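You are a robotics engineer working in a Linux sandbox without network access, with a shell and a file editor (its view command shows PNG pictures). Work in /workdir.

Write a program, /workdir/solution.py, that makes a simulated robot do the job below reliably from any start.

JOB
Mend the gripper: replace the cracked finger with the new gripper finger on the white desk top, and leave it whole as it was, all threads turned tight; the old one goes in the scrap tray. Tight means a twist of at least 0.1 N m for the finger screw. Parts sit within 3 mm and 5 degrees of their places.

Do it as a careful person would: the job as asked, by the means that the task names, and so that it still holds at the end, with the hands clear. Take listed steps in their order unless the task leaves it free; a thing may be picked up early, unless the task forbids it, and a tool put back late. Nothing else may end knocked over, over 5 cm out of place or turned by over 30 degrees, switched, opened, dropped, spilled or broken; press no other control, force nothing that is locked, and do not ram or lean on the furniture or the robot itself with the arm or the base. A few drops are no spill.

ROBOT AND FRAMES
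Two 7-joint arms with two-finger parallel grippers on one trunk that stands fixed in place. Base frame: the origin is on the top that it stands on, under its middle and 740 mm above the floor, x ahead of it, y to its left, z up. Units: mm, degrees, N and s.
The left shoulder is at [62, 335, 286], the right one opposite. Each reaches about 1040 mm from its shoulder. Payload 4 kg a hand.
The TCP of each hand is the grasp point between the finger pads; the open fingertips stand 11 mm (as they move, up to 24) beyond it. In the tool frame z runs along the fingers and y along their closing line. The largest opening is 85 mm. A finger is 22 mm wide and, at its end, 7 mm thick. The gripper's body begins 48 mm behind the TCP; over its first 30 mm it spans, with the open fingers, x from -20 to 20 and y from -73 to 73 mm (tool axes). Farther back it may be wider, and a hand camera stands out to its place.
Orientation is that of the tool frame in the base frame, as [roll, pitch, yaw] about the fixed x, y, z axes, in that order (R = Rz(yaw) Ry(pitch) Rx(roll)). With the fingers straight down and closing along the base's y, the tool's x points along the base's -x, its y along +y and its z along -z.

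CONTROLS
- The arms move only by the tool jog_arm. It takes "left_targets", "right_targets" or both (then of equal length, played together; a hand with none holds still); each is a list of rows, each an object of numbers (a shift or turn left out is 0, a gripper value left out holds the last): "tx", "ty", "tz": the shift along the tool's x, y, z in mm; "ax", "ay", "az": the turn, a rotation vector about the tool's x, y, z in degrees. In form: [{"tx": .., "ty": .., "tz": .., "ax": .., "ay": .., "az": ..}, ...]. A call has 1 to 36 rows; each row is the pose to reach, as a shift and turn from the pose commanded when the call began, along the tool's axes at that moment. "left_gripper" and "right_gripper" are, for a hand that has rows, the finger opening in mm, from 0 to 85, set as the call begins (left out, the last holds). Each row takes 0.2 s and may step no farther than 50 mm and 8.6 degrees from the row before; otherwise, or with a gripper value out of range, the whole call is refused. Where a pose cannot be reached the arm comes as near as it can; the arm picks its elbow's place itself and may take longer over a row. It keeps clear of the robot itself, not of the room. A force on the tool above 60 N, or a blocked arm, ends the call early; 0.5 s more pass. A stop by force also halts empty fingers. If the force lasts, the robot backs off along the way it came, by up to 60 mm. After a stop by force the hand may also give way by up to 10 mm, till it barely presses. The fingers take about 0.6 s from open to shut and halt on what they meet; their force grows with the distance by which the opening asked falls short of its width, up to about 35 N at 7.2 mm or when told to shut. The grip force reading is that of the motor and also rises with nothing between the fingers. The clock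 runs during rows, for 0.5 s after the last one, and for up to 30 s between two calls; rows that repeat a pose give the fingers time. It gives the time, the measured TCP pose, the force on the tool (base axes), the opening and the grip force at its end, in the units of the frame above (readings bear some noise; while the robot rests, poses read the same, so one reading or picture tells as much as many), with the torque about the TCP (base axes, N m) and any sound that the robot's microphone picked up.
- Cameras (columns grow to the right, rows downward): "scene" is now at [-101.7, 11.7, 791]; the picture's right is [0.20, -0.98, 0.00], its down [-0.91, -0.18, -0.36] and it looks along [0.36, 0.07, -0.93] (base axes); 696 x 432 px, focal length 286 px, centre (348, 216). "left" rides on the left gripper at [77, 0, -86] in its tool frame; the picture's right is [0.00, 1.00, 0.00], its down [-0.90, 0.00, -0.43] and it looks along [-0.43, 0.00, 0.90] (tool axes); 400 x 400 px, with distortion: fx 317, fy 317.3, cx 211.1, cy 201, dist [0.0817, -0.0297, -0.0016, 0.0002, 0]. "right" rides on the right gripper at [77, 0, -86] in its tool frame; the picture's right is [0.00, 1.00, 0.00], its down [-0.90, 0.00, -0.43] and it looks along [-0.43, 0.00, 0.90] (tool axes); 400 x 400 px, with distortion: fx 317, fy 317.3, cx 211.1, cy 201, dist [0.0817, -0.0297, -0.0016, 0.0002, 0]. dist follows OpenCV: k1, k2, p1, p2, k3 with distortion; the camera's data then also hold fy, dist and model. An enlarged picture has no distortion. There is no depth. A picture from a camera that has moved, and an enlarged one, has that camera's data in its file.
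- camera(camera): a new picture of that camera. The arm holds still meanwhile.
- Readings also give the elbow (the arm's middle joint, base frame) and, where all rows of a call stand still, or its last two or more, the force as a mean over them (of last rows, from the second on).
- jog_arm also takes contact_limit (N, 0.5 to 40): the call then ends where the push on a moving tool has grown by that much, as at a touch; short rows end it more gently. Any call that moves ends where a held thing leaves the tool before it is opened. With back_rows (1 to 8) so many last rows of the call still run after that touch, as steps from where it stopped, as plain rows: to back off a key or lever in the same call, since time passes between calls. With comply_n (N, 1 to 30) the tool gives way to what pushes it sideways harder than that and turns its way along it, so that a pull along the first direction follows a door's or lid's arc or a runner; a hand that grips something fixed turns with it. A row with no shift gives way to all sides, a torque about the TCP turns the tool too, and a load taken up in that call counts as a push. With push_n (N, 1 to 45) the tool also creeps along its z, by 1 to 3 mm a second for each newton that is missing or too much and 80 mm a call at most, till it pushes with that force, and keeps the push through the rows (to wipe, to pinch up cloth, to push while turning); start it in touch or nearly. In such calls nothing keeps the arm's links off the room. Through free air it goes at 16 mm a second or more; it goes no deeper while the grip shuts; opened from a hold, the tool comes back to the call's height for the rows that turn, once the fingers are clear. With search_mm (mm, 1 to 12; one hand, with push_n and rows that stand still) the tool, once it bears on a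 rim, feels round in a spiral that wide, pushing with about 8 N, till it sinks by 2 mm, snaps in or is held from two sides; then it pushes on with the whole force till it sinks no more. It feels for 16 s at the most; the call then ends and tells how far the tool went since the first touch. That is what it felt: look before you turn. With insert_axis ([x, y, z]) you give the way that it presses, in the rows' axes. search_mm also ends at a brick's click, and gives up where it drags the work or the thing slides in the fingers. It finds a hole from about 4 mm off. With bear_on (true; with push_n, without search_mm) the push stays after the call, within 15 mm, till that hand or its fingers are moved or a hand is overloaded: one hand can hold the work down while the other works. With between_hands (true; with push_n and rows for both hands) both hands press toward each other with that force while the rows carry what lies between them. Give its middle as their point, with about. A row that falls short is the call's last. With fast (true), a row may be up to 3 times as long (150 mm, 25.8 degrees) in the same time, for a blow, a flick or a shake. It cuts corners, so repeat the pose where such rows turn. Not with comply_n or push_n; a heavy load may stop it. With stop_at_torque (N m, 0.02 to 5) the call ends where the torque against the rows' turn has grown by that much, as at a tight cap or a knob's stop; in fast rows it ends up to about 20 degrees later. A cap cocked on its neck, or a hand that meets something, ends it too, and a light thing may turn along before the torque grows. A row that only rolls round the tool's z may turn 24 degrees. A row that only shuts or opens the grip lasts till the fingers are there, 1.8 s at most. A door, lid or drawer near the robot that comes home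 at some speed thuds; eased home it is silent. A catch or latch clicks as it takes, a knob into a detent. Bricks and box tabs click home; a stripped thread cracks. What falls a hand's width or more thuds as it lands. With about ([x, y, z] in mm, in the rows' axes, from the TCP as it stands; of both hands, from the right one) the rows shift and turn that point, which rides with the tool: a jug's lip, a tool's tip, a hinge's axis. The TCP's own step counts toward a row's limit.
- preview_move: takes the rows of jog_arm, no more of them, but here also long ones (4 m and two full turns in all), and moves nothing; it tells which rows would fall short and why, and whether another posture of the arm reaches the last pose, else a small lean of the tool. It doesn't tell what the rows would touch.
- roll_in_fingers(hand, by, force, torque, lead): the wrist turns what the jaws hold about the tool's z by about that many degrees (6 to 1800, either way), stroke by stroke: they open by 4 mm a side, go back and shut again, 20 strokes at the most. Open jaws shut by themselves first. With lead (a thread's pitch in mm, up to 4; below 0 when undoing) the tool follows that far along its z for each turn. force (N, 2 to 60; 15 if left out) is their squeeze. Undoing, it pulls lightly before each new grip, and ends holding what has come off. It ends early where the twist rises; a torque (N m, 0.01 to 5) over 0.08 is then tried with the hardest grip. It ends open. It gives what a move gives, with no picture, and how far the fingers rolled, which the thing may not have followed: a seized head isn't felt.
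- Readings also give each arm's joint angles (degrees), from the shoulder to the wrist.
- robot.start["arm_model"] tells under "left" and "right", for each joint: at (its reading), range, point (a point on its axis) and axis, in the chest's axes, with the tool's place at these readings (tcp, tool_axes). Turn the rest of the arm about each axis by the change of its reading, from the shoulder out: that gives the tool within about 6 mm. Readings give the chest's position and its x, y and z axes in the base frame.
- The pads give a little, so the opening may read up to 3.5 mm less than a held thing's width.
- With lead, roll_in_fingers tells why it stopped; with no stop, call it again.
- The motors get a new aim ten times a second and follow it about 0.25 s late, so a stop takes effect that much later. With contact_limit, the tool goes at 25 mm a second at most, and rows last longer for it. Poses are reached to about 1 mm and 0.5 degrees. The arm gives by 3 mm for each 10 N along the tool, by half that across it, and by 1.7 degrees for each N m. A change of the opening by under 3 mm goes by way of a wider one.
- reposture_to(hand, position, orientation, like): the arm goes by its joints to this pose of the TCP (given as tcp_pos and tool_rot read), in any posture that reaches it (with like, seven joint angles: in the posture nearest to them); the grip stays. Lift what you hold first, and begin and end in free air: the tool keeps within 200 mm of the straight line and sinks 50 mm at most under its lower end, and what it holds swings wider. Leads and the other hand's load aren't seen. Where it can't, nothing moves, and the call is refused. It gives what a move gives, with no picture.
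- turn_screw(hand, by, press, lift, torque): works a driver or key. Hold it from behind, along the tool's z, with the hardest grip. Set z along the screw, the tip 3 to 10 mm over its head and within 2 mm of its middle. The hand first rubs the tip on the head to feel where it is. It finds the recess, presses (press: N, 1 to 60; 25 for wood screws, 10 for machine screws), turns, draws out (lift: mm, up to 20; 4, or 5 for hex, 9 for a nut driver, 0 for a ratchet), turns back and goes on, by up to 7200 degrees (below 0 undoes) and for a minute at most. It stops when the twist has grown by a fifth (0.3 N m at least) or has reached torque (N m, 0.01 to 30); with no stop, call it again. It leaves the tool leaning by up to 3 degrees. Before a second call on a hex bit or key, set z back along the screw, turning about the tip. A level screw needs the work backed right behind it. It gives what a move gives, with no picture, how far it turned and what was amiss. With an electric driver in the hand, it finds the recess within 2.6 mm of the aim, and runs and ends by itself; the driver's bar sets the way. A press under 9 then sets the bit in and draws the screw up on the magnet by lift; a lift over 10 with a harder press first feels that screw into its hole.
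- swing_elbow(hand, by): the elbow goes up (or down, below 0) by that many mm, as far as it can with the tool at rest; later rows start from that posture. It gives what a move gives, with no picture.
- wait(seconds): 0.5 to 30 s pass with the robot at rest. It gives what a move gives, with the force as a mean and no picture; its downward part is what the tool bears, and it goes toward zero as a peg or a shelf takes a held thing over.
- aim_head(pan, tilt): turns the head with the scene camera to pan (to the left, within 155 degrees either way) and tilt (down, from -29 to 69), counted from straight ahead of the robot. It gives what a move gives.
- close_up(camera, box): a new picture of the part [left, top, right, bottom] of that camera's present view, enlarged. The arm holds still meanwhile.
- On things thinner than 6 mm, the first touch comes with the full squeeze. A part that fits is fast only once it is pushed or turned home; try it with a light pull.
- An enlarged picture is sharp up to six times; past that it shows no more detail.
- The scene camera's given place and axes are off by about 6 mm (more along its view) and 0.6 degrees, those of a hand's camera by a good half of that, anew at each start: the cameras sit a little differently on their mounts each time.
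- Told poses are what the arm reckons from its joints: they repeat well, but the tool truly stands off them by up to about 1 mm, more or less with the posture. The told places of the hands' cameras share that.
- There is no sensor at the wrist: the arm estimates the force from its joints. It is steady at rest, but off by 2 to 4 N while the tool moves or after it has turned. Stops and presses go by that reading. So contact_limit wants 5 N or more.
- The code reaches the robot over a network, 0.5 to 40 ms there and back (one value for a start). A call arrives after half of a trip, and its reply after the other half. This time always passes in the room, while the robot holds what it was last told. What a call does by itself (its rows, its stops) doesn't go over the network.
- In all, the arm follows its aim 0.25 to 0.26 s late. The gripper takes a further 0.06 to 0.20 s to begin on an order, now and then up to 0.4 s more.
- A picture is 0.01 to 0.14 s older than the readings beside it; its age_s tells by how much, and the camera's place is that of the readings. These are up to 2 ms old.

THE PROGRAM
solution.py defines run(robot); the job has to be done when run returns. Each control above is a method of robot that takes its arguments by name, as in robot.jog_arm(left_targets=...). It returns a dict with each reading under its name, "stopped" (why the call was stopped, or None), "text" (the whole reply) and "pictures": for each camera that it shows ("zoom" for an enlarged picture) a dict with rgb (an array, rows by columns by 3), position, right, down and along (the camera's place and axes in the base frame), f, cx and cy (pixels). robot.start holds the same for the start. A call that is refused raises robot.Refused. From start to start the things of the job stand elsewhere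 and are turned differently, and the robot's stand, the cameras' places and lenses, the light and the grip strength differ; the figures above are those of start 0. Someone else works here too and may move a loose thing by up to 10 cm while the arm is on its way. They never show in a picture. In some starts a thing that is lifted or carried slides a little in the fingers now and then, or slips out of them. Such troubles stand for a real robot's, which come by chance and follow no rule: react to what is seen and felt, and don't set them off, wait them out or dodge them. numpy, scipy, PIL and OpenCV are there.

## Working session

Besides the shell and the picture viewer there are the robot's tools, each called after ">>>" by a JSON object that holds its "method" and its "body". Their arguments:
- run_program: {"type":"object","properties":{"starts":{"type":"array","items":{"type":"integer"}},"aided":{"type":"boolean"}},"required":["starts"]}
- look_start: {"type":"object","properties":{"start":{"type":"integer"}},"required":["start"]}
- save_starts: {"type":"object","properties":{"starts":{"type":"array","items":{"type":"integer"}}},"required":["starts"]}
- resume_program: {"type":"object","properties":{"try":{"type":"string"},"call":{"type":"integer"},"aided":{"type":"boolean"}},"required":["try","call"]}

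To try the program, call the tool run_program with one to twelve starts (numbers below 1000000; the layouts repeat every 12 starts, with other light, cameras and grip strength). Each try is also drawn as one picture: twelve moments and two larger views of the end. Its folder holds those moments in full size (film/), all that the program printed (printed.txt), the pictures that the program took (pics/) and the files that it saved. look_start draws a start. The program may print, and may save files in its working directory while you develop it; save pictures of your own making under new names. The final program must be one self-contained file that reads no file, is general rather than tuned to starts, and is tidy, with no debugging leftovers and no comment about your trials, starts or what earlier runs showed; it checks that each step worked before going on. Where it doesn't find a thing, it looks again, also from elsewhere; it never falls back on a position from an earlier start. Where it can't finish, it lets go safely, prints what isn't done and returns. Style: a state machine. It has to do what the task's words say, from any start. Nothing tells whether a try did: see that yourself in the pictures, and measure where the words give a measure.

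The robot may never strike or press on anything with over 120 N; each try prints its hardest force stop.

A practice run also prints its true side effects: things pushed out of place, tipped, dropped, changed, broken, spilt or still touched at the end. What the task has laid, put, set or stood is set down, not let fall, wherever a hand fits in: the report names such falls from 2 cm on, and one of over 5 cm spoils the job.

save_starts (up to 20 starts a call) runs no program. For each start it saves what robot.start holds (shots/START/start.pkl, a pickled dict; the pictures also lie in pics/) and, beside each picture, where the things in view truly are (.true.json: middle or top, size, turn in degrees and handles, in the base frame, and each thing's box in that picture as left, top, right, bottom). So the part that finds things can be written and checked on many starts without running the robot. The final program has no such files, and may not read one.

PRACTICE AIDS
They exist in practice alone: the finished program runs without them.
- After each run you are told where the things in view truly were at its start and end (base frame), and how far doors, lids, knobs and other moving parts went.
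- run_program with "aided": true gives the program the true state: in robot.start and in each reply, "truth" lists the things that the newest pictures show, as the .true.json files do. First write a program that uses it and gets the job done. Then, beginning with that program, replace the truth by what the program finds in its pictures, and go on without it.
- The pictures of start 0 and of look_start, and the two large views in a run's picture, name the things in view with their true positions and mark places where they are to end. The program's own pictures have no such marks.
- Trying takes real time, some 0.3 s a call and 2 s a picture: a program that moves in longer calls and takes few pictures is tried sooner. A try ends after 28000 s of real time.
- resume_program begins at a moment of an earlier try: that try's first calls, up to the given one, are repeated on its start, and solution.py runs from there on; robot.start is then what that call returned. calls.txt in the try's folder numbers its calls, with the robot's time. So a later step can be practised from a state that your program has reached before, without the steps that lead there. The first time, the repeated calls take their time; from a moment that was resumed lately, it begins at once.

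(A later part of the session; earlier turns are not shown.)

```bash
cd /workdir; cat src/b_motion.py
```

```text
# ---------------------------------------------------------------- the arms and the room

UPPER_ARM, FOREARM, WRIST_TO_TCP = 421.0, 314.4, 310.0
JOINT_SIGNS = {"left": (-1, 1, 1, 1, 1, 1, 1), "right": (1, 1, -1, 1, -1, 1, -1)}
SWIVELS = np.radians([0, -10, 10, -22, 22, -36, 36, -52, 52])
FINGERTIP = 24.0            # how far the nearly shut fingertips stand beyond the TCP
LOW_ROOM = 275.0            # below this height, unknown things may stand around the work
SHOULDER_ROOM = 405.0       # the robot itself takes up this much to each side
SIDE_ROOM = 620.0           # a work place leaves about this much room to each side of the work
BUSY = 8.0                  # the cost of freeing a hand, in the measure of the postures' costs
PARKINGS = [(-7, 320), (0, 240), (30, 260), (30, 190), (60, 250), (60, 190), (90, 240), (150, 190)]     # bearing, reach
NOTHING = np.zeros((0, 4))
CELL = 5.0                  # of the maps of the ground
GROUND = np.stack(np.meshgrid(np.arange(-400, 900, CELL), np.arange(-800, 800, CELL), [0], indexing="ij"), -1)[:, :, 0]
HAND_BALLS = np.vstack([
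    balls_along((0, 0, -310), (0, 0, -190), 4, 46), balls_along((0, 0, -160), (0, 0, -100), 3, 41),
    balls_along((56, -24, -142), (56, 24, -142), 2, 28), [[88, 0, -93, 23], [-34, 0, -98, 25]],
    balls_along((0, -18, -60), (0, 18, -60), 2, 22), balls_along((0, -56, -76), (0, 56, -76), 2, 15)])
BODY = 8 + len(HAND_BALLS)  # so many balls stand for an arm and its hand; those of fingers and load follow
MAST_BALLS = balls_along((0, 0, 113), (-150, 0, 790), 24, 22)
MAST_BOXES = [(level((0, 0, 25), 0), (48, 48, 25)), (level((0, 0, 72), 0), (34, 34, 23)),
              (level((-6, 0, 105), 0), (84, 26, 10))]


def spin_matrices(axis, angles):
    cos, sin = np.cos(angles), np.sin(angles)
    first, second = (0, 1) if axis == 2 else (2, 0)
    matrices = np.zeros(angles.shape + (3, 3))
    matrices[..., axis, axis] = 1
    matrices[..., first, first] = matrices[..., second, second] = cos
    matrices[..., second, first], matrices[..., first, second] = sin, -sin
    return matrices


def zyz_branches(matrices):
    """Both sets of z-y-z angles of each rotation, stacked on the last axis but one."""
    middle = np.arccos(np.clip(matrices[..., 2, 2], -1, 1))
    first = np.arctan2(matrices[..., 1, 2], matrices[..., 0, 2])
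    last = np.arctan2(matrices[..., 2, 1], -matrices[..., 2, 0])
    return np.stack([np.stack([first, middle, last], -1),
                     np.stack([first + np.pi, -middle, last + np.pi], -1)], -2)


class Arm:
    """Shoulder-elbow-wrist model of an arm, close enough to choose postures and paths."""

    def __init__(self, name, start):
        model = start["arm_model"][name]
        self.shoulder = np.array(start["chest position"]) + (*model["point"][0][:2], 0)
        self.limits = np.array(model["range"], float)
        self.signs = np.array(JOINT_SIGNS[name])
        self.column = balls_along((*self.shoulder[:2], 20), self.shoulder, 8, 52)
        self.upright = balls_along(self.shoulder, self.shoulder + (0, 0, UPPER_ARM), 10, 52)    # when parked

    def postures(self, poses):
        """Joint angles [pose, option, 7] for each elbow place and branch of the shoulder; NaN out of reach."""
        rotations = poses[:, None, :3, :3]
        line = poses[:, None, :3, 3] - WRIST_TO_TCP * rotations[..., 2] - self.shoulder
        length, along = norm(line)[..., None], unit(line)
        ahead = (UPPER_ARM ** 2 - FOREARM ** 2 + length ** 2) / (2 * length)
        radius = np.sqrt(np.maximum(UPPER_ARM ** 2 - ahead ** 2, 1.0))
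        up = unit((0, 0, 1) - along * along[..., 2:])
        aside = np.cos(SWIVELS)[:, None] * up + np.sin(SWIVELS)[:, None] * np.cross(along, up)
        elbow = ahead * along + radius * aside
        upper, fore = unit(elbow), unit(line - elbow)
        hinge = unit(np.cross(upper, fore))
        at_elbow = np.stack([np.cross(hinge, upper), hinge, upper], -1)
        bend = np.arccos(np.clip((upper * fore).sum(-1), -1, 1))
        at_wrist = at_elbow @ spin_matrices(1, bend)
        joints = np.empty(bend.shape + (2, 7))
        joints[..., :3] = zyz_branches(at_elbow)
        joints[..., 3] = bend[..., None]
        joints[..., 4:] = zyz_branches(at_wrist.swapaxes(-1, -2) @ (rotations * (-1, -1, 1)))[..., :1, :]
        joints = wrap(np.degrees(joints) * self.signs).reshape(len(poses), -1, 7)
        joints[np.abs(ahead[:, 0, 0]) >= UPPER_ARM] = np.nan
        return joints

    def skeleton(self, joints):
        """Elbow, wrist, TCP and tool axes at these joint angles."""
        angles = np.radians(joints * self.signs)
        chain = list(itertools.accumulate(
            (spin_matrices(2 - i % 2, angles[..., i]) for i in range(7)), np.matmul))
        elbow = self.shoulder + UPPER_ARM * chain[2][..., 2]
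        wrist = elbow + FOREARM * chain[4][..., 2]
        return elbow, wrist, wrist + WRIST_TO_TCP * chain[6][..., 2], chain[6] * (-1, -1, 1)

    def balls(self, joints, tool_balls):
        """Centres [..., n, 3] and radii of the balls that stand for the moving arm and its tool."""
        elbow, wrist, tcp, axes = self.skeleton(joints)
        links = [self.shoulder + (elbow - self.shoulder) * s for s in (0.45, 0.65, 0.85, 1)]
        links += [elbow + (wrist - elbow) * s for s in (0.2, 0.4, 0.6, 0.8)]
        tool = tcp[..., None, :] + tool_balls[:, :3] @ axes.swapaxes(-1, -2)
        return np.concatenate([np.stack(links, -2), tool], -2), np.r_[[50] * 8, tool_balls[:, 3]]

    def strain(self, joints):
        """A cost that grows toward the ends of the joints' ranges and toward a straight elbow or wrist."""
        share = (joints - self.limits.mean(1)) / (np.diff(self.limits)[:, 0] / 2)
        within = ((joints > self.limits[:, 0] + 4) & (joints < self.limits[:, 1] - 4)).all(-1)
        straight = (np.maximum(35 - joints[..., [3, 5]], 0) / 12) ** 2
        return np.where(within, 3 * (share ** 10).sum(-1) + (0.5 * share[..., [2, 4]] ** 2 + straight).sum(-1), np.inf)


def look_up(ground_map, points):
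    """The values of a map of the ground under these points."""
    cells = (np.asarray(points)[..., None, :2] - GROUND[0, 0, :2]) / CELL
    return ndimage.map_coordinates(ground_map, np.moveaxis(cells, -1, 0), order=1, mode="nearest")[..., 0]


class Room:
    """What the arms must keep off: the desk, the mast, the known things and all unknown ground."""

    def __init__(self):
        self.things = {}                                # name -> list of (pose, half sizes)
        self.middle = None                              # of the work
        self.remote = np.full(GROUND.shape[:2], 1e4)    # map of how far it is to the ground that the work takes up
        self.bare = np.zeros(GROUND.shape[:2])          # map of how far around the desk has been seen bare

    @property
    def sides(self):
        """Beyond these, a wall may stand."""
        right, left = (0, 0) if self.middle is None else (self.middle[1] - SIDE_ROOM, self.middle[1] + SIDE_ROOM)
        return min(right, -SHOULDER_ROOM), max(left, SHOULDER_ROOM)

    def claim(self, things, margin=0.0):
        """Counts the ground within the outline of these things, less a margin, as taken up by the work."""
        corners = np.vstack([apply(pose, np.array(list(itertools.product((-1, 1), repeat=3))) * half)
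                             for thing in things for pose, half in self.things[thing]])
        normals = rings([1], 15).T
        self.remote = np.minimum(self.remote, (GROUND @ normals - (corners @ normals).max(0)).max(-1) + margin)

    def knows(self, point):
        """Whether the point lies among the work or on bare desk, and so not on some other thing."""
        return look_up(self.remote, point) < 40 or look_up(self.bare, point + rings((20, 40, 60), 30)).max() > 45

    def boxes(self, but=()):
        return MAST_BOXES + [box for name, boxes in self.things.items() if name not in but for box in boxes]

    def clearance(self, centres, radii, balls, near=()):
        """The least gap between each set of balls and the room; fingers and load may touch the near things."""
        height = centres[..., 2]
        gap = np.max([height - LOW_ROOM, 0.9 * (95 + 0.45 * height - look_up(self.remote, centres)),
                      look_up(self.bare, centres) - 8], axis=0)
        gap[..., :BODY] = np.minimum(gap, height)[..., :BODY]
        gap = np.minimum(gap, np.minimum(centres[..., 1] - self.sides[0], self.sides[1] - centres[..., 1]))
        gap = np.minimum(gap, gap_to_boxes(centres, self.boxes(but=near)))
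        if near:
            gap[..., :BODY] = np.minimum(gap[..., :BODY], gap_to_boxes(centres[..., :BODY, :], self.boxes()))
        squares = (centres ** 2).sum(-1)[..., None] - 2 * centres @ balls[:, :3].T + (balls[:, :3] ** 2).sum(-1)
        gap = np.minimum(gap, (np.sqrt(np.maximum(squares, 0)) - balls[:, 3]).min(-1))
        return (gap - radii).min(-1)


class Link:
    """The robot's controls, with the newest readings."""

    def __init__(self, robot):
        self.robot = robot
        self.readings = dict(robot.start)

    def call(self, control, **arguments):
        try:
            reply = getattr(self.robot, control)(**arguments)
        except self.robot.Refused as refusal:
            raise Refusal(f"{control} was refused: {refusal}") from None
        self.readings.update(reply)
        return reply


class Hand:
    """One arm with its gripper: straight moves, touches and checked travel."""

    def __init__(self, name, link, room):
        self.name, self.link, self.room = name, link, room
        self.arm = Arm(name, link.robot.start)
        side = np.sign(self.arm.shoulder[1])
        self.parkings = [level((*self.arm.shoulder[:2], 430), side * outward) @ downward((reach, 0, 0), 0)
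                         for outward, reach in PARKINGS]
        self.home = self.parkings[0]
        self.other = None
        self.held, self.grasp = None, None          # the held part's name, and how it is held
        self.stopover = None                        # where it is to be put down on its way, if anywhere
        self.aim = self.pose                        # the pose last commanded
        self.shunned = []                           # poses that could not be reached, or showed nothing

    def reading(self, what):
        return np.array(self.link.readings[f"{self.name}_{what}"], float)

    @property
    def pose(self):
        axes = Rotation.from_euler("xyz", self.reading("tool_rot"), degrees=True).as_matrix()
        return frame(self.reading("tcp_pos"), axes)

    @property
    def opening(self):
        return float(self.reading("opening"))

    @property
    def joints(self):
        return self.reading("joint angles")

    @property
    def load(self):
        return load_of(self.held, self.grasp) if self.held else NOTHING

    @property
    def busy(self):
        """What it costs to free this hand for other work."""
        return BUSY if self.held else 0.0

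    # planning

    def tool_balls(self, opening=None, load=None):
        half = (self.opening if opening is None else opening) / 2
        finger = [(x, half + 3, z, 5.5) for x in (-6, 6) for z in (16, 0)]
        finger += [(0, half + 18, -26, 14), (0, half / 2 + 37, -52, 14)]
        fingers = [(x, side * y, z, radius) for side in (-1, 1) for x, y, z, radius in finger]
        return np.vstack([HAND_BALLS, fingers, self.load if load is None else load])

    def body(self, joints=None, opening=None, load=None):
        """The balls of the arm and its tool in one or more postures."""
        centres, radii = self.arm.balls(self.joints if joints is None else joints, self.tool_balls(opening, load))
        return np.c_[centres.reshape(-1, 3), np.resize(radii, centres.size // 3)]

    def clearance(self, joints, tool_balls, others, near=()):
        """Gap to the room and to the other arm's balls; to the own column for all but the upper arm."""
        centres, radii = self.arm.balls(joints, tool_balls)
        balls = np.vstack([MAST_BALLS, self.other.arm.column, others])
        own = norm(centres[..., 8:, None, :] - self.arm.column[:, :3]) - self.arm.column[:, 3]
        return np.minimum(self.room.clearance(centres, radii, balls, near), (own.min(-1) - radii[8:]).min(-1))

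    def elbow_room(self, joints):
        """The gap between the arm's two long links and all else."""
        centres, radii = self.arm.balls(joints, HAND_BALLS)
        balls = np.vstack([MAST_BALLS, self.other.arm.column, self.other.body()])
        return self.room.clearance(centres[:8], radii[:8], balls)

    def plan(self, poses, opening=None, load=None, near=(), others=None):
        """Cost and joint angles of the best posture for all these poses, with the other arm parked."""
        joints = self.arm.postures(np.array(poses))
        cost = self.arm.strain(joints).max(0) + np.repeat(SWIVELS ** 2 * 2, 2)
        cost[(np.abs(np.diff(joints, axis=0)) > 150).any((0, 2))] = np.inf
        usable = np.isfinite(cost)
        if usable.any():
            others = self.other.arm.upright if others is None else others
            gap = self.clearance(joints[:, usable], self.tool_balls(opening, load), others, near).min(0)
            cost[usable] += np.where(gap > 2, (np.maximum(30 - gap, 0) / 14) ** 2, np.inf)
        best = int(np.argmin(cost))
        return cost[best] + 4 * sum(distance(poses[0], pose) < 35 for pose in self.shunned), joints[:, best]

    # straight moves

    def check_loads(self):
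        for hand in (self, self.other):
            if hand.held and hand.opening < 3:
                thing, hand.held = hand.held, None
                raise Slip(thing, hand.pose[:3, 3])

    def play(self, poses, grip=None, **options):
        """Passes through the poses, a row each; returns why it stopped, or None."""
        for first in range(0, len(poses), 36):
            part = poses[first:first + 36]
            rows = [dict(zip(("tx", "ty", "tz", "ax", "ay", "az"), map(float, np.r_[difference(self.aim, pose)])))
                    for pose in part]
            if grip is not None:
                options[f"{self.name}_gripper"] = float(grip)
            reply = self.link.call("jog_arm", **{f"{self.name}_targets": rows}, **options)
            short = "out of reach" in reply["text"]
            self.aim = self.pose if reply["stopped"] or short else part[-1]
            self.check_loads()
            if short:
                raise FellShort(f"the {self.name} hand fell short of its aim")
            if reply["stopped"]:
                return reply["stopped"]
        return None

    def line(self, target, step=45.0):
        offset, spin = difference(self.aim, target)
        count = max(1, int(np.ceil(max(norm(offset) / step, norm(spin) / 8.3))))
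        return [between(self.aim, target, (i + 1) / count) for i in range(count)]

    def move(self, target, grip=None, step=45.0, **options):
        """A straight move through free air."""
        stopped = self.play(self.line(target, step), grip, **options)
        if stopped:
            raise Trouble(f"the {self.name} hand was stopped: {stopped}")

    def touch(self, target, force, step=3.0):
        """Moves slowly toward the target; tells whether something was met on the way."""
        return self.play(self.line(target, step), contact_limit=force) is not None

    def press(self, target, limit=14.0):
        """Leans toward a target just inside a surface; returns by how much the hand stays short of it."""
        way = unit(target[:3, 3] - self.aim[:3, 3])
        self.touch(target, limit)
        return float((target[:3, 3] - self.pose[:3, 3]) @ way)

    def feel(self, target, step=2.0):
        """Moves slowly toward the target until the hand bears on something; tells whether it does."""
        ahead = frame(2.5 * unit(target[:3, 3] - self.aim[:3, 3]))
        while self.touch(target, 3 * step, step):
            if self.press(ahead @ self.pose) > 1.4:
                return True
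            if (target[:3, 3] - self.aim[:3, 3]) @ ahead[:3, 3] <= 0:
                break
        return False

    def shut_on(self, thing, grasp, stopover=None):
        """Shuts the fingers on a part; if the width is not that part's, opens them again and says no."""
        self.play([self.aim], 0)
        if abs(self.opening - grasp.width) > 2 + 0.17 * grasp.width:
            self.release(max(grasp.opening, min(self.opening + 10, 85)))
            return False
        self.held, self.grasp, self.stopover = thing, grasp, stopover
        return True

    def take(self, thing, grasp, stopover=None):
        if not self.shut_on(thing, grasp, stopover):
            raise Trouble(f"the {self.name} hand has not got the {thing}")

    def release(self, opening=None):
        self.held = None
        self.play([self.aim], opening or self.grasp.opening)

    def lift(self):
        self.move(raised(self.aim, 16), step=8)
        self.move(raised(self.aim, 64), step=22)

    def set_down(self, at):
        """Lowers the held part to about this pose of the tool until it bears, and lets it go."""
        self.move(raised(at, 15), step=25)
        self.feel(raised(at, -8))
        self.move(raised(self.pose, -0.5))
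        self.release()

    def back_off(self):
        """Gets clear of whatever the hand has been working at."""
        self.aim = self.pose
        if not self.held and self.opening < 3:
            self.release(20)
        drawn = self.aim if self.held else self.aim @ shift(z=-35)
        hemmed_in = self.clearance(self.joints, self.tool_balls(), self.other.body()) < 15
        if hemmed_in and np.nanmin(self.arm.strain(self.arm.postures(raised(drawn, 50)[None]))) < 10:
            self.move(drawn, step=20)
            self.move(raised(drawn, 50), step=20)

    # travel by the joints

    def reposture(self, target, joints):
        """One leg by the joints; tells whether the robot agreed to it."""
        angles = Rotation.from_matrix(target[:3, :3]).as_euler("xyz", degrees=True)
        try:
            reply = self.link.call("reposture_to", hand=self.name, position=target[:3, 3].tolist(),
                                   orientation=angles.tolist(), like=joints.tolist())
        except Refusal:
            return False
        self.aim = self.pose if reply["stopped"] else target
        self.check_loads()
        if reply["stopped"]:
            raise Trouble(f"the {self.name} hand was stopped: {reply['stopped']}")
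        return True

    def leg_cost(self, start, end, others):
        """The cost of going straight by the joints between two postures; infinite if unsafe."""
        path = np.linspace(start, end, 21)
        tcp = self.arm.skeleton(path)[2]
        bulge = norm(tcp - np.linspace(tcp[0], tcp[-1], 21)).max()
        if bulge > 170 or tcp[:, 2].min() < tcp[[0, -1], 2].min() - 35:
            return np.inf
        gaps = self.clearance(path, self.tool_balls(), others)
        wanted = np.minimum(np.minimum(gaps[0] - 3 + 0.15 * norm(tcp - tcp[0]),
                                       gaps[-1] - 3 + 0.15 * norm(tcp - tcp[-1])), 35)
        lack = np.maximum(wanted - gaps, 0).max()
        carrying = 2 * bulge + norm(np.diff(tcp, axis=0)).sum() * tcp[:, 2].mean() / 1000 if self.held else 0.0
        return np.inf if lack > 20 else 25 + np.abs(end - start).max() + lack ** 2 + carrying

    def waypoints(self, start, goal, others):
        """Clear poses on and above the way between two postures, each with a posture to match."""
        wishes = [(self.home, start), (self.home, goal)]
        ends = self.arm.skeleton(np.array([start, goal]))[2]
        for like, point in zip(np.linspace(start, goal, 5)[1:-1], np.linspace(*ends, 5)[1:-1]):
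            wishes.append((frame(point, self.arm.skeleton(like)[3]), like))
        for share in (0, 0.5, 1):
            like = start + share * (goal - start)
            pose = frame(*self.arm.skeleton(like)[2:])
            inward = (*unit(self.home[:2, 3] - pose[:2, 3]), 0)
            wishes += [(frame(np.multiply(inward, across) + (0, 0, up)) @ pose, like)
                       for across, up in ((0, 80), (0, 170), (90, 120), (150, 260))] + [(pose @ shift(z=-110), like)]
        for pose, like in wishes:
            options = self.arm.postures(pose[None])[0]
            cost = self.arm.strain(options) + np.nan_to_num(norm(options - like)) / 30
            best = options[np.argmin(cost)]
            if np.isfinite(cost.min()) and self.clearance(best, self.tool_balls(), others) > 25:
                yield pose, best

    def travel(self, target, joints):
        """Goes by the joints to a pose in free air, by way of higher poses where need be."""
        others = self.other.body()
        stops = [(self.pose, self.joints), (target, joints)] + list(self.waypoints(self.joints, joints, others))
        costs = np.zeros((len(stops), len(stops)))
        for i, k in itertools.combinations(range(len(stops)), 2):
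            costs[i, k] = costs[k, i] = self.leg_cost(stops[i][1], stops[k][1], others)
        here = refusals = 0
        while here != 1:
            following = dijkstra(costs, indices=1, return_predecessors=True)[1][here]
            if following < 0 or refusals > 3:
                self.shunned.append(target)
                self.other.shunned.append(self.other.pose)
                raise Blocked(f"no clear way for the {self.name} arm")
            if self.reposture(*stops[following]):
                here = following
            else:
                costs[here, following] = costs[following, here] = np.inf
                refusals += following == 1

    def gap_to(self, balls, joints=None):
        own = self.body(joints)
        return (norm(own[:, None, :3] - balls[:, :3]) - own[:, None, 3] - balls[:, 3]).min()

    def park(self, away_from):
        """Goes to the parking place that keeps best out of the way of these balls.

        A hand that holds something stays low over the desk, abreast of the work, and moves no more than it must."""
        def cost(option):
            pose, (effort, (joints,)) = option
            if not np.isfinite(effort):
                return np.inf
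            if self.held:
                effort += ((pose[0, 3] - self.room.middle[0]) / 90) ** 2 + pose[2, 3] / 50
                effort += 5 * (distance(self.pose, pose) > 10)
            return (effort + (max(150 - self.gap_to(away_from, joints), 0) / 35) ** 2 + norm(joints - self.joints) / 200
                    + max(self.arm.shoulder[0] - pose[0, 3], 0) / 20)

        poses = [raised(pose, by) for pose in self.parkings for by in ((-190, -100, 40) if self.held else (0,))]
        best = min(((pose, self.plan([pose], others=NOTHING)) for pose in poses), key=cost)
        if not np.isfinite(cost(best)):
            raise Blocked(f"no place to park the {self.name} arm")
        pose, (_, (joints,)) = best
        if distance(self.pose, pose) > 10:
            self.travel(pose, joints)

    def go(self, target, postures):
        """Travels to the first of the planned postures, once the other arm is out of the way of them all."""
        self.other.park(self.body(np.vstack([postures, np.linspace(self.joints, postures[0], 4)])))
        self.travel(target, postures[0])
```

```bash
cd /workdir; cat src/c_vision.py
```

```text
# ---------------------------------------------------------------- pictures

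def camera_pose(picture):
    axes = np.column_stack([picture[name] for name in ("right", "down", "along")])
    return frame(picture["position"], Rotation.from_matrix(axes).as_matrix())


def smoothed(mask, operation, width):
    kernel = cv2.getStructuringElement(cv2.MORPH_ELLIPSE, (int(width) | 1,) * 2)
    return cv2.morphologyEx(mask.astype(np.uint8), operation, kernel) > 0


class View:
    """An enlarged picture with its pinhole camera and its white-balanced colours."""

    def __init__(self, picture, correction, white):
        self.told = camera_pose(picture)
        self.pose = self.told @ correction
        self.focal, self.centre = picture["f"], np.array([picture["cx"], picture["cy"]]) - 0.5
        self.rgb = (cv2.GaussianBlur(picture["rgb"].astype(np.float32), (0, 0), 1.0) + 4) / white
        red, green, blue = np.moveaxis(np.log(self.rgb), -1, 0)
        self.redness, self.yellowness = red - green, green - blue
        grey = (np.abs(self.redness) < 0.12) & (np.abs(self.yellowness) < 0.15)
        self.rgb /= np.percentile(self.rgb[grey, 1] if grey.mean() > 0.1 else self.rgb.max(-1), 75)
        self.light, self.excess = self.rgb.max(-1), self.rgb[..., 0] - self.rgb[..., 2]

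    def mask(self, colour):
        (least_red, most_red), (least_yellow, most_yellow) = COLOURS[colour]
        mask = ((self.redness > least_red) & (self.redness < most_red) & (self.light > 0.2)
                & (self.yellowness > least_yellow) & (self.yellowness < most_yellow))
        return smoothed(mask, cv2.MORPH_OPEN, 3)

    def pixels(self, points):
        local = (np.asarray(points) - self.pose[:3, 3]) @ self.pose[:3, :3]
        return self.centre + self.focal * local[..., :2] / np.maximum(local[..., 2:], 1.0)

    def ray(self, pixel):
        return self.pose[:3, :3] @ np.r_[(np.asarray(pixel) - self.centre) / self.focal, 1]

    def ground(self, pixel, height):
        """The point at this height that shows at the pixel."""
        ray = self.ray(pixel)
        return self.pose[:3, 3] + ray * (height - self.pose[2, 3]) / min(ray[2], -0.05)

    def pixel_size(self, point):
        return abs((point - self.pose[:3, 3]) @ self.pose[:3, 2]) / self.focal

    def sample(self, image, points):
        """The image's values where these points show."""
        columns, rows = np.moveaxis(self.pixels(points), -1, 0)
        return ndimage.map_coordinates(image.astype(np.float32), (rows, columns), order=1, mode="nearest")

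    def blobs(self, mask, height, least, most, span=0.0, whole=True):
        """(pixels, middle) of each patch of the mask whose area in mm2 lies in the range.

        Two patches within span of each other with something dark between them also count as one."""
        labels = ndimage.label(ndimage.binary_fill_holes(mask))[0]

        def within(patches, smallest):
            blobs = [(pixels, self.ground(pixels.mean(0), height)) for pixels in patches]
            return [(pixels, middle) for pixels, middle in blobs
                    if smallest < len(pixels) * self.pixel_size(middle) ** 2 < most]

        if whole:
            labels[np.isin(labels, np.r_[labels[[0, -1]].ravel(), labels[:, [0, -1]].ravel()])] = 0
        patches = ndimage.value_indices(labels, ignore_value=0).values()
        pieces = within([np.c_[columns, rows] for rows, columns in patches], least / 6)
        pairs = [np.vstack([one, other]) for (one, here), (other, there) in itertools.combinations(pieces, 2)
                 if norm(here - there) < span and self.sample(self.light, np.linspace(here, there, 20)).min() < 0.38]
        return within([pixels for pixels, _ in pieces] + pairs, least)


class Eye:
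    """A camera, with the correction of its told place once that is known."""

    def __init__(self, name, link, carrier=np.eye(4)):
        picture = link.robot.start["pictures"][name]
        self.name, self.link = name, link
        self.size = np.array(picture["rgb"].shape[1::-1])
        self.focal, self.centre = picture["f"], np.array([picture["cx"], picture["cy"]])
        self.mount = inverse(carrier) @ camera_pose(picture)
        self.correction = np.eye(4)
        self.whites = []            # the colour of the desk in each wide view so far

    def view(self, picture):
        return View(picture, self.correction, np.median(self.whites, axis=0))

    def picture(self, low, high):
        box = [int(round(value)) for value in (*low, *high)]
        return self.link.call("close_up", camera=self.name, box=box)["pictures"]["zoom"]

    def wide(self):
        picture = self.picture((0, 0), self.size)
        rgb = picture["rgb"].reshape(-1, 3).astype(np.float32) + 4
        bright = rgb[rgb[:, 1] >= np.percentile(rgb[:, 1], 70)]
        self.whites.append(np.median(bright / bright[:, 1:2], axis=0))
        return self.view(picture)

    def close(self, carrier, point, half):
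        """A view of what lies within so many mm of the point."""
        local = apply(inverse(carrier @ self.mount @ self.correction), point)
        radius = np.clip(self.focal * half / max(local[2], 1), self.size.min() / 12, self.size.min() / 2)
        middle = np.clip(self.centre + self.focal * local[:2] / max(local[2], 1), radius, self.size - radius)
        return self.view(self.picture(middle - radius, middle + radius))

    def panorama(self, corners):
        """One sharp view, pieced together from four, of the ground that these corners span."""
        pixels = np.clip(self.wide().pixels(corners), 0, self.size)
        tile = self.size * min((np.ptp(pixels, axis=0) / self.size).max(), 1) / 2
        middle = np.clip((pixels.min(0) + pixels.max(0)) / 2, tile, self.size - tile)
        tiles = [self.picture(np.maximum(low - 2, 0), np.minimum(low + tile + 2, self.size))
                 for low in middle - tile * np.array([(0, 0), (0, 1), (1, 0), (1, 1)])]
        centre = np.max([(tile["cx"], tile["cy"]) for tile in tiles], 0)
        canvas = np.zeros((*self.size[::-1] * 2, 3), np.uint8)
        for tile in tiles:
            scale = tiles[0]["f"] / tile["f"]
            placing = np.c_[np.eye(2) * scale, centre - scale * np.array([tile["cx"], tile["cy"]])]
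            cv2.warpAffine(tile["rgb"], placing, canvas.shape[1::-1], canvas, cv2.INTER_NEAREST, cv2.BORDER_TRANSPARENT)
        return self.view(dict(tiles[0], rgb=canvas, cx=centre[0], cy=centre[1]))


# ---------------------------------------------------------------- the things and how they are found
# A finger's frame lies under the middle of its foot; x points away from its upright.
# A screw's lies under its head, z toward the head. The screwdriver's lies at its rear end, x toward the tip.

def prism(profile, width):
    return np.array([(x, y, z) for x, z in profile for y in (-width / 2, width / 2)], float)


def rod(profile):
    return np.array([apply(turn(z=angle), (radius, 0, z)) for radius, z in profile for angle in range(0, 360, 30)])


def resting(solids, rotation):
    """The frame of solids that lie so turned on a level, with their middle above the origin."""
    corners = apply(rotation, np.vstack(solids))
    return shift(*-corners[:, :2].mean(0), -corners[:, 2].min()) @ rotation


COLOURS = {"orange": ((0.38, 1.2), (0.28, 2.0)), "tan": ((0.14, 0.42), (0.11, 0.6)),
           "red": ((0.5, 2.5), (-0.3, 0.3)), "green": ((-1.5, -0.18), (0.15, 1.2)),
           "pale": ((-0.1, 0.1), (-0.13, 0.13))}
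FINGER = [prism([(-32, 0), (32, 0), (32, 8), (-32, 8)], 24),
          prism([(-29, 8), (-15, 8), (-23, 70), (-29, 70)], 24)]
PAD = prism([(-31.6, 39), (-29, 39), (-29, 70), (-31.6, 70)], 23)      # black, on the upright's front
FINGER_RESTS = [resting(FINGER, rotation) for rotation in
                (turn(), turn(x=90), turn(x=-90), turn(y=-90), turn(y=131.5))]
FOOT = 8.0                      # thickness of a finger's foot
HOLES = np.array([(20, 0, FOOT), (-2, 0, FOOT)], float)     # the outer and the inner one
POCKET_FLOOR = 74.0
OTHER_FINGER = shift(x=-98) @ turn(z=180)
TRAY = [prism([(-68, 0), (68, 0), (70, 28), (-70, 28)], 109)]
TRAY_FLOOR = 4.0
HOLE_WIDTH, HEAD_WIDTH = 7.4, 10.5
HEAD_RIM = 3.0                  # height of the visible rim of a screw's head over its underside
SHANK = 13.0                    # length of a screw under its head
SCREW = [rod([(5.25, 0), (5.25, HEAD_RIM), (4.2, 4)]), rod([(3, 0), (3, 1 - SHANK), (2.2, -SHANK)])]
SCREW_TILT = 77.0               # of a lying screw
SCREW_RESTS = [shift(z=5.1) @ turn(y=-SCREW_TILT), shift(z=4) @ turn(y=180)]
HANDLE = [(apply(turn(y=90), rod(profile)), green) for profile, green in (
    ([(9, 0), (13, 4), (15, 12), (15, 16)], True), ([(15, 16), (15, 55), (11.3, 76)], False),
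    ([(11.3, 76), (11.8, 88), (10.3, 97), (6, 100)], True))]
DRIVER_DIP = 3.0                # a lying screwdriver points so far down
CAP, NECK, DRIVER_LENGTH = 9.0, 90.0, 204.0    # from the screwdriver's rear end to its green parts and to its tip


class Canvas:
    """A coarse copy of some pixels of a view, against which solids are drawn."""

    def __init__(self, view, pixels, margin):
        size = np.ptp(pixels, axis=0) + 1
        self.view, self.scale, self.corner = view, min(1.0, 70 / size.max()), pixels.min(0) - margin
        seen = np.zeros(size[::-1] + 2 * margin, np.float32)
        seen[tuple((pixels - self.corner).T[::-1])] = 1
        seen = cv2.resize(seen, None, fx=self.scale, fy=self.scale, interpolation=cv2.INTER_AREA)
        self.seen = cv2.GaussianBlur(seen, (0, 0), 1.0)
        columns, rows = (self.corner[axis] + (np.arange(seen.shape[1 - axis]) + 0.5) / self.scale for axis in (0, 1))
        height, width = view.light.shape
        self.pictured = np.outer((rows > 0) & (rows < height), (columns > 0) & (columns < width))

    def draw(self, pose, parts):
        """Parts are (corners, whether they have the colour), the hindmost first."""
        canvas = np.zeros(self.seen.shape, np.uint8)
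        for corners, coloured in parts:
            outline = (self.view.pixels(apply(pose, corners)) - self.corner + 0.5) * self.scale - 0.5
            cv2.fillConvexPoly(canvas, cv2.convexHull(np.int32(outline * 16)), 255 * coloured, cv2.LINE_AA, 4)
        return cv2.GaussianBlur(canvas.astype(np.float32) / 255 * self.pictured, (0, 0), 1.0)

    def overlap(self, drawing):
        return 2 * (drawing * self.seen).sum() / ((drawing ** 2).sum() + (self.seen ** 2).sum())

    def middle(self, drawing):
        moments = cv2.moments(drawing)
        centroid = np.array([moments["m10"], moments["m01"]]) / max(moments["m00"], 1e-6)
        return (centroid + 0.5) / self.scale - 0.5 + self.corner


def descend(misfit, guess, steps):
    """(least misfit, its place) near the guess."""
    simplex = guess + np.vstack([np.zeros(len(steps)), np.diag(steps)])
    options = {"initial_simplex": simplex, "xatol": 0.15, "fatol": 1e-4}
    fit = minimize(misfit, guess, method="Nelder-Mead", options=options)
    return fit.fun, fit.x


def match(view, blob, solids, rests, height, pad=None, doubt=lambda pose: 0.0):
    """(overlap less doubt, pose) of the placement of the solids on a level that best explains the blob."""
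    pixels, middle = blob
    canvas = Canvas(view, pixels, int(np.ptp(pixels, axis=0).max() * 0.4) + 4)
    found = []
    for rest in rests:
        def placed(place):
            return level((*place[:2], height), place[2]) @ rest

        def drawn(place):
            pose = placed(place)
            padded = pad is not None and (view.pose[:3, 3] - pose[:3, 3]) @ pose[:3, 0] < pad[:, 0].min()
            return canvas.draw(pose, [(corners, True) for corners in solids] + [(pad, False)] * int(padded))

        def misfit(place):
            return 1 - canvas.overlap(drawn(place))

        guesses = [np.r_[(2 * middle - view.ground(canvas.middle(drawn((*middle[:2], yaw))), middle[2]))[:2], yaw]
                   for yaw in range(0, 360, 15)]
        for guess in sorted(guesses, key=misfit)[:3 if rest is rests[0] else 2]:
            lack, place = descend(misfit, guess, (2, 2, 6))
            found.append((1 - lack - doubt(placed(place)) - 0.015 * (rest is not rests[0]), placed(place)))
    return max(found, key=lambda each: each[0])


def find_fingers(view, colour, height=0.0, rests=FINGER_RESTS):
    def lacks_hole(pose):
        """The two legs are much alike in outline; the foot is the one with holes."""
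        sight = unit(apply(inverse(pose), view.pose[:3, 3]) - HOLES[0])
        hole = HOLES[0] * (1, 1, sight[2] > 0)
        upright = cv2.convexHull(np.float32(view.pixels(apply(pose, FINGER[1]))))
        hidden = sight[2] > 0 and cv2.pointPolygonTest(upright, tuple(view.pixels(apply(pose, hole))), False) >= 0
        if hidden or abs(sight[2]) < 0.4:
            return 0.0
        face = view.sample(view.excess, apply(pose, [hole + (x, y, 0) for x in range(-7, 8) for y in range(-7, 8)]))
        dark, light = np.percentile(face, (6, 60))
        return 0.06 * np.clip((dark / max(light, 0.05) - 0.8) / 0.1, 0, 1)

    mask = smoothed(view.mask(colour), cv2.MORPH_CLOSE, 7 if colour == "tan" else 1)
    blobs = view.blobs(mask, height + 18, 500, 4500, 75)
    return [match(view, blob, FINGER, rests, height, PAD, lacks_hole) for blob in blobs]


def find_loose_fingers(view, colour, seat):
    """Fingers on the seat, in the tray or on the desk, but not the gripper's other one."""
    def off_the_gripper(pose):
        middles = [apply(mounted, (-10, 0, 18)) for mounted in (seat, seat @ OTHER_FINGER)]
        return norm(view.ground(view.pixels(apply(pose, (-10, 0, 18))), middles[0][2]) - middles).min() > 40

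    def amid_red(pose):
        middle = apply(pose, (-10, 0, 18))
        around = middle * (1, 1, 0) + rings((22, 32), 15)
        red, bare = view.sample(view.mask("red"), around).mean(), view.sample(view.mask("pale"), around).mean()
        return red > max(bare, 0.15)

    found = [(score, pose) for score, pose in find_fingers(view, colour, POCKET_FLOOR, FINGER_RESTS[:1])
             if distance(pose, seat) < 30]
    for height in (0.0, TRAY_FLOOR):
        found += [(score, pose) for score, pose in find_fingers(view, colour, height)
                  if off_the_gripper(pose) and amid_red(pose) == (height == TRAY_FLOOR)]
    return found


def find_trays(view):
    blobs = view.blobs(view.mask("red"), 15, 10000, 24000, whole=False)
    return [match(view, blob, TRAY, [turn()], 0.0) for blob in blobs]


def find_mounts(view):
    """Poses of a mounted tan finger that faces an orange one."""
    tan = view.mask("tan")
    found = []
    for overlap, intact in find_fingers(view, "orange", POCKET_FLOOR, FINGER_RESTS[:1]):
        cracked = intact @ OTHER_FINGER
        foot = [(x, y, FOOT) for x in (-10, 6, 9, 12, 28) for y in (-8, -4, 4, 8)]
        found.append((overlap * min(1.0, 0.5 + view.sample(tan, apply(cracked, foot)).mean()), cracked))
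    return found


def find_drivers(view):
    """Lying screwdrivers: a green neck between a dark grip and a shaft."""
    green = view.mask("green")
    handle = green | (view.light < 0.45)
    yaws = np.arange(0, 360, 1.5)
    axes = np.array([(turn(z=yaw) @ turn(y=DRIVER_DIP))[:3, 0] for yaw in yaws])
    found = []
    for _, collar in view.blobs(green, 14, 200, 3000):
        sight = unit(view.pose[:3, 3] - collar)
        sideways = unit(np.cross(axes, sight))

        def mean(image, along, across, which=slice(None)):
            """Means along the axis, for each yaw and each distance from the axis."""
            points = (collar + np.subtract(along, NECK)[:, None, None, None] * axes[which][:, None]
                      + np.array(across)[:, None] * sideways[which][:, None])
            return view.sample(image, points).mean(0)

        behind = np.arange(14, 62, 4)
        within, beside = np.arange(-15, 16, 2), (-21, -19, -17, 17, 19, 21)
        fit = mean(handle, behind, within).mean(1) - mean(handle, behind, beside).mean(1)
        best = [np.argmax(fit)]
        yaw = yaws[best][0] + np.average(wrap(yaws - yaws[best]), weights=np.maximum(fit - 0.9 * fit[best], 0) + 1e-12)
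        grip = mean(handle & ~green, np.arange(36, 60, 3), (-5, 0, 5), best).mean()
        cap = min(1.0, mean(green, np.arange(-16, 20, 2), (-8, -4, 4, 8), best).mean() / 0.08)
        cuts = np.array([mean(view.light, [along], np.arange(-10, 10.1, 0.5), best)[0] for along in range(122, 200, 2)])
        streaks = np.abs(cuts - ndimage.median_filter(cuts, (1, 27), mode="nearest"))[:, 10:-10].max(1)
        shaft = min(1.0, (streaks > 0.06).mean() / 0.5)
        lean = axes[best][0] @ sight / sight[2]
        pose = level((*collar[:2], 13), yaw) @ turn(y=DRIVER_DIP) @ shift(x=-NECK + 9 * min(lean, 0))
        if sight[2] > 0.35:
            found.append((grip * (0.8 + 0.2 * cap) * (0.7 + 0.3 * shaft), pose))
    return found


def fit_driver(views):
    """(overlap, pose) of a screwdriver in any attitude, from several views of its handle."""
    greens = {view: [pixels for pixels, _ in view.blobs(view.mask("green"), 60, 20, 4000, whole=False)]
              for view in views}
    canvases = [Canvas(view, np.vstack(patches), 70) for view, patches in greens.items() if patches]

    def placed(values):
        return level(values[:3], values[3]) @ turn(y=values[4]) @ shift(x=-CAP)

    def misfit(values):
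        pose, lacks = placed(values), []
        for canvas in canvases:
            view = canvas.view
            parts = sorted(HANDLE, key=lambda part: -norm(apply(pose, part[0].mean(0)) - view.pose[:3, 3]))
            lacks.append(1 - canvas.overlap(canvas.draw(pose, parts)))
        lowest = min(values[2] - 15, apply(pose, (DRIVER_LENGTH, 0, 0))[2])
        return np.mean(lacks) + min(max(lowest, 0) / 300, 0.06) + (min(lowest, 0) / 30) ** 2

    guesses = []
    for pair in itertools.combinations(views, 2):
        origins = np.array([view.pose[:3, 3] for view in pair])
        for patches in itertools.product(*(greens[view] for view in pair)):
            rays = unit(np.array([view.ray(pixels.mean(0)) for view, pixels in zip(pair, patches)]))
            ends = origins + rays * np.linalg.lstsq(rays.T * (1, -1), origins[1] - origins[0], rcond=None)[0][:, None]
            crossing = norm(ends[0] - ends[1]) < 12 and 0 < ends[0, 2] < 260
            if crossing and all(norm(ends[0] - each[:3]) > 12 for each in guesses):
                guesses.append(min((np.r_[ends.mean(0), yaw, dip] for yaw in range(0, 360, 12)
                                    for dip in (-50, -25, 0, 20, 40, 55, 70)), key=misfit))
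    fits = [descend(misfit, guess, (4, 4, 6, 8, 8)) for guess in sorted(guesses, key=misfit)[:3]]
    lack, values = min(fits, key=lambda fit: fit[0], default=(1, np.zeros(5)))
    return 1 - lack, placed(values)


def find_specks(view):
    """Points where something as small as a screw stands out from the desk or from the tray's floor."""
    shades = np.uint8(np.clip(np.log(view.rgb) * 60 + 200, 0, 255))
    ground = cv2.medianBlur(shades, int(32 / view.pixel_size(view.ground(view.centre, 0))) | 1)
    odd = cv2.absdiff(shades, ground).max(-1) / 60
    even = (view.mask("pale") & (view.light > 0.5) | view.mask("red")) & (odd < 0.17)
    specks = [(view.sample(even, middle + rings([17], 15)).mean(), middle)
              for _, middle in view.blobs(smoothed(odd > 0.3, cv2.MORPH_CLOSE, 3), 4, 35, 300)]
    return [(0.8 * evenness, frame(middle * (1, 1, 0)) @ SCREW_RESTS[0]) for evenness, middle in specks]


def find_screws(view):
    """Loose screws: in an enlarged view by their glinting facets and threads, else as mere specks."""
    size = view.pixel_size(view.ground(view.centre, 0))
    if size > 0.3:
        return find_specks(view)
    edges = np.max([ndimage.gaussian_gradient_magnitude(np.log(view.rgb[..., colour]), 0.25 / size)
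                    for colour in (0, 1)], axis=0)
    steel = ndimage.binary_fill_holes(smoothed(edges / size > 0.14, cv2.MORPH_CLOSE, 1.6 / size))
    steel = smoothed(smoothed(steel, cv2.MORPH_OPEN, 2.5 / size), cv2.MORPH_ERODE, 0.6 / size)
    height = TRAY_FLOOR if view.mask("red").mean() > 0.4 else 0.0
    found = [match(view, blob, SCREW, SCREW_RESTS, height) for blob in view.blobs(steel, height + 4, 60, 260)]
    return [(score, pose if pose[2, 2] > 0 else frame(pose[:3, 3], SCREW_RESTS[1][:3, :3])) for score, pose in found]


def find_bare(view):
    """A map of how far around there is nothing but even, pale ground."""
    light, redness, yellowness = (view.sample(image, GROUND) for image in (view.light, view.redness, view.yellowness))
    edges = ndimage.morphological_gradient(np.log(light), size=3)
    pixels = view.pixels(GROUND)
    bare = ((light > 0.5) & (edges < 0.15) & (np.abs(redness) < 0.1) & (np.abs(yellowness) < 0.13)
            & (pixels > 0).all(-1) & (pixels < view.light.shape[::-1]).all(-1))
    return CELL * ndimage.distance_transform_edt(np.pad(bare, 1))[1:-1, 1:-1]


def find_circles(view, pose, middles, diameter, leeway):
    """Screw heads or holes on a finger's foot, looked for about these points of the finger's frame.

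    Returns their places in the base frame and how clear each is, from 0 to about 1."""
    cell, radius = 0.15, diameter / 2
    span = np.arange(-leeway - radius - 3, leeway + radius + 3.01, cell)
    grid = np.stack([*np.meshgrid(span, span, indexing="ij"), np.zeros((len(span),) * 2)], -1)
    tops = np.array([view.sample(view.excess, apply(pose, middle + grid)) for middle in middles])
    tops /= max(np.percentile(tops, 90), 0.1)
    near = np.arange(-int((radius + 2) / cell), int((radius + 2) / cell) + 1) * cell
    outward = np.hypot(*np.meshgrid(near, near)) - radius
    ring = outward * np.exp(-(outward / 0.7) ** 2) / np.maximum(outward + radius, 1)
    edges = np.array([cv2.filter2D(top, -1, ring / ring[ring > 0].sum()) for top in tops])
    together = ndimage.maximum_filter(edges, (1, 13, 13)).mean(0) * (np.abs(grid).max(-1) <= leeway)
    common = grid[np.unravel_index(together.argmax(), together.shape)]
    places, strengths = [], []
    for middle, edge in zip(middles, edges):
        edge = edge * (norm(grid - common) < 2.8)
        weights = np.maximum(edge - 0.93 * edge.max(), 0) + 1e-12
        places.append(middle + np.average(grid.reshape(-1, 3), 0, weights.ravel()))
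        strengths.append(edge.max())
    return apply(pose, places), np.array(strengths)


def shows_steel(view, place):
    """Whether a screw's head at this place hides the colour of the foot, as an empty hole does not."""
    inside, around = (view.sample(view.excess, place + rings(radii, 10)) for radii in ((1.7, 2.9, 3.7, 4.4), [7.5]))
    return inside.mean() < 0.4 * np.percentile(around, 75)


def find_bit(views, size):
    """The pixel where the held screwdriver's black tip ends, from views of it over changing ground.

    size is the width of a pixel at the tip."""
    light = np.max([view.light for view in views], axis=0)
    dark = np.maximum(1 - light / np.median(light), 0)

    def box(width, height, right=0.0, down=0.0):
        mean = ndimage.uniform_filter(dark, (int(height / size), int(width / size)))
        return ndimage.shift(mean, (-down / size, -right / size), order=0, cval=1)

    fit = box(6, 2) - np.max([box(9, 2, down=-5), box(2, 4, right=-5), box(2, 4, right=5)], axis=0)
    row, column = np.unravel_index(fit.argmax(), fit.shape)
    if fit[row, column] < 0.25:
        return None
    corner = np.array([column - int(4.5 / size), row - int(5 / size)])
    black = dark[corner[1]:row + int(1 / size), corner[0]:column + int(4.5 / size)] > 0.55 * box(6, 2)[row, column]
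    columns = np.nonzero(black.sum(0) > 2)[0]
    middle = (columns[0] + columns[-1]) / 2
    if not 5.3 < np.ptp(columns) * size < 7.2:
        return None
    return corner + (middle, black.argmax(0)[columns[np.abs(columns - middle) * size < 2.7]].mean() - 0.5)


def adjust(sightings, guess):
    """The camera's correction and the seat's pose that explain several views of the seat's two screws."""
    def unpack(values):
        return frame(values[:3]) @ turn(*values[3:6]), level((*values[6:8], POCKET_FLOOR), values[8])

    def residuals(values):
        correction, seat = unpack(values)
        heads = apply(seat, HOLES + (0, 0, HEAD_RIM))
        errors = []
        for view, pixels in sightings:
            view.pose = view.told @ correction
            errors.append((view.pixels(heads) - pixels).ravel() * view.pixel_size(heads[0]))
        return np.r_[np.concatenate(errors) / 0.12, values[:6] / (2, 2, 5, 0.35, 0.35, 0.35)]

    fit = least_squares(residuals, np.r_[np.zeros(6), guess[:2, 3], heading(guess[:3, 0])])
    residuals(fit.x)
    return (*unpack(fit.x), 0.12 * np.abs(fit.fun[:-6]).max())
```

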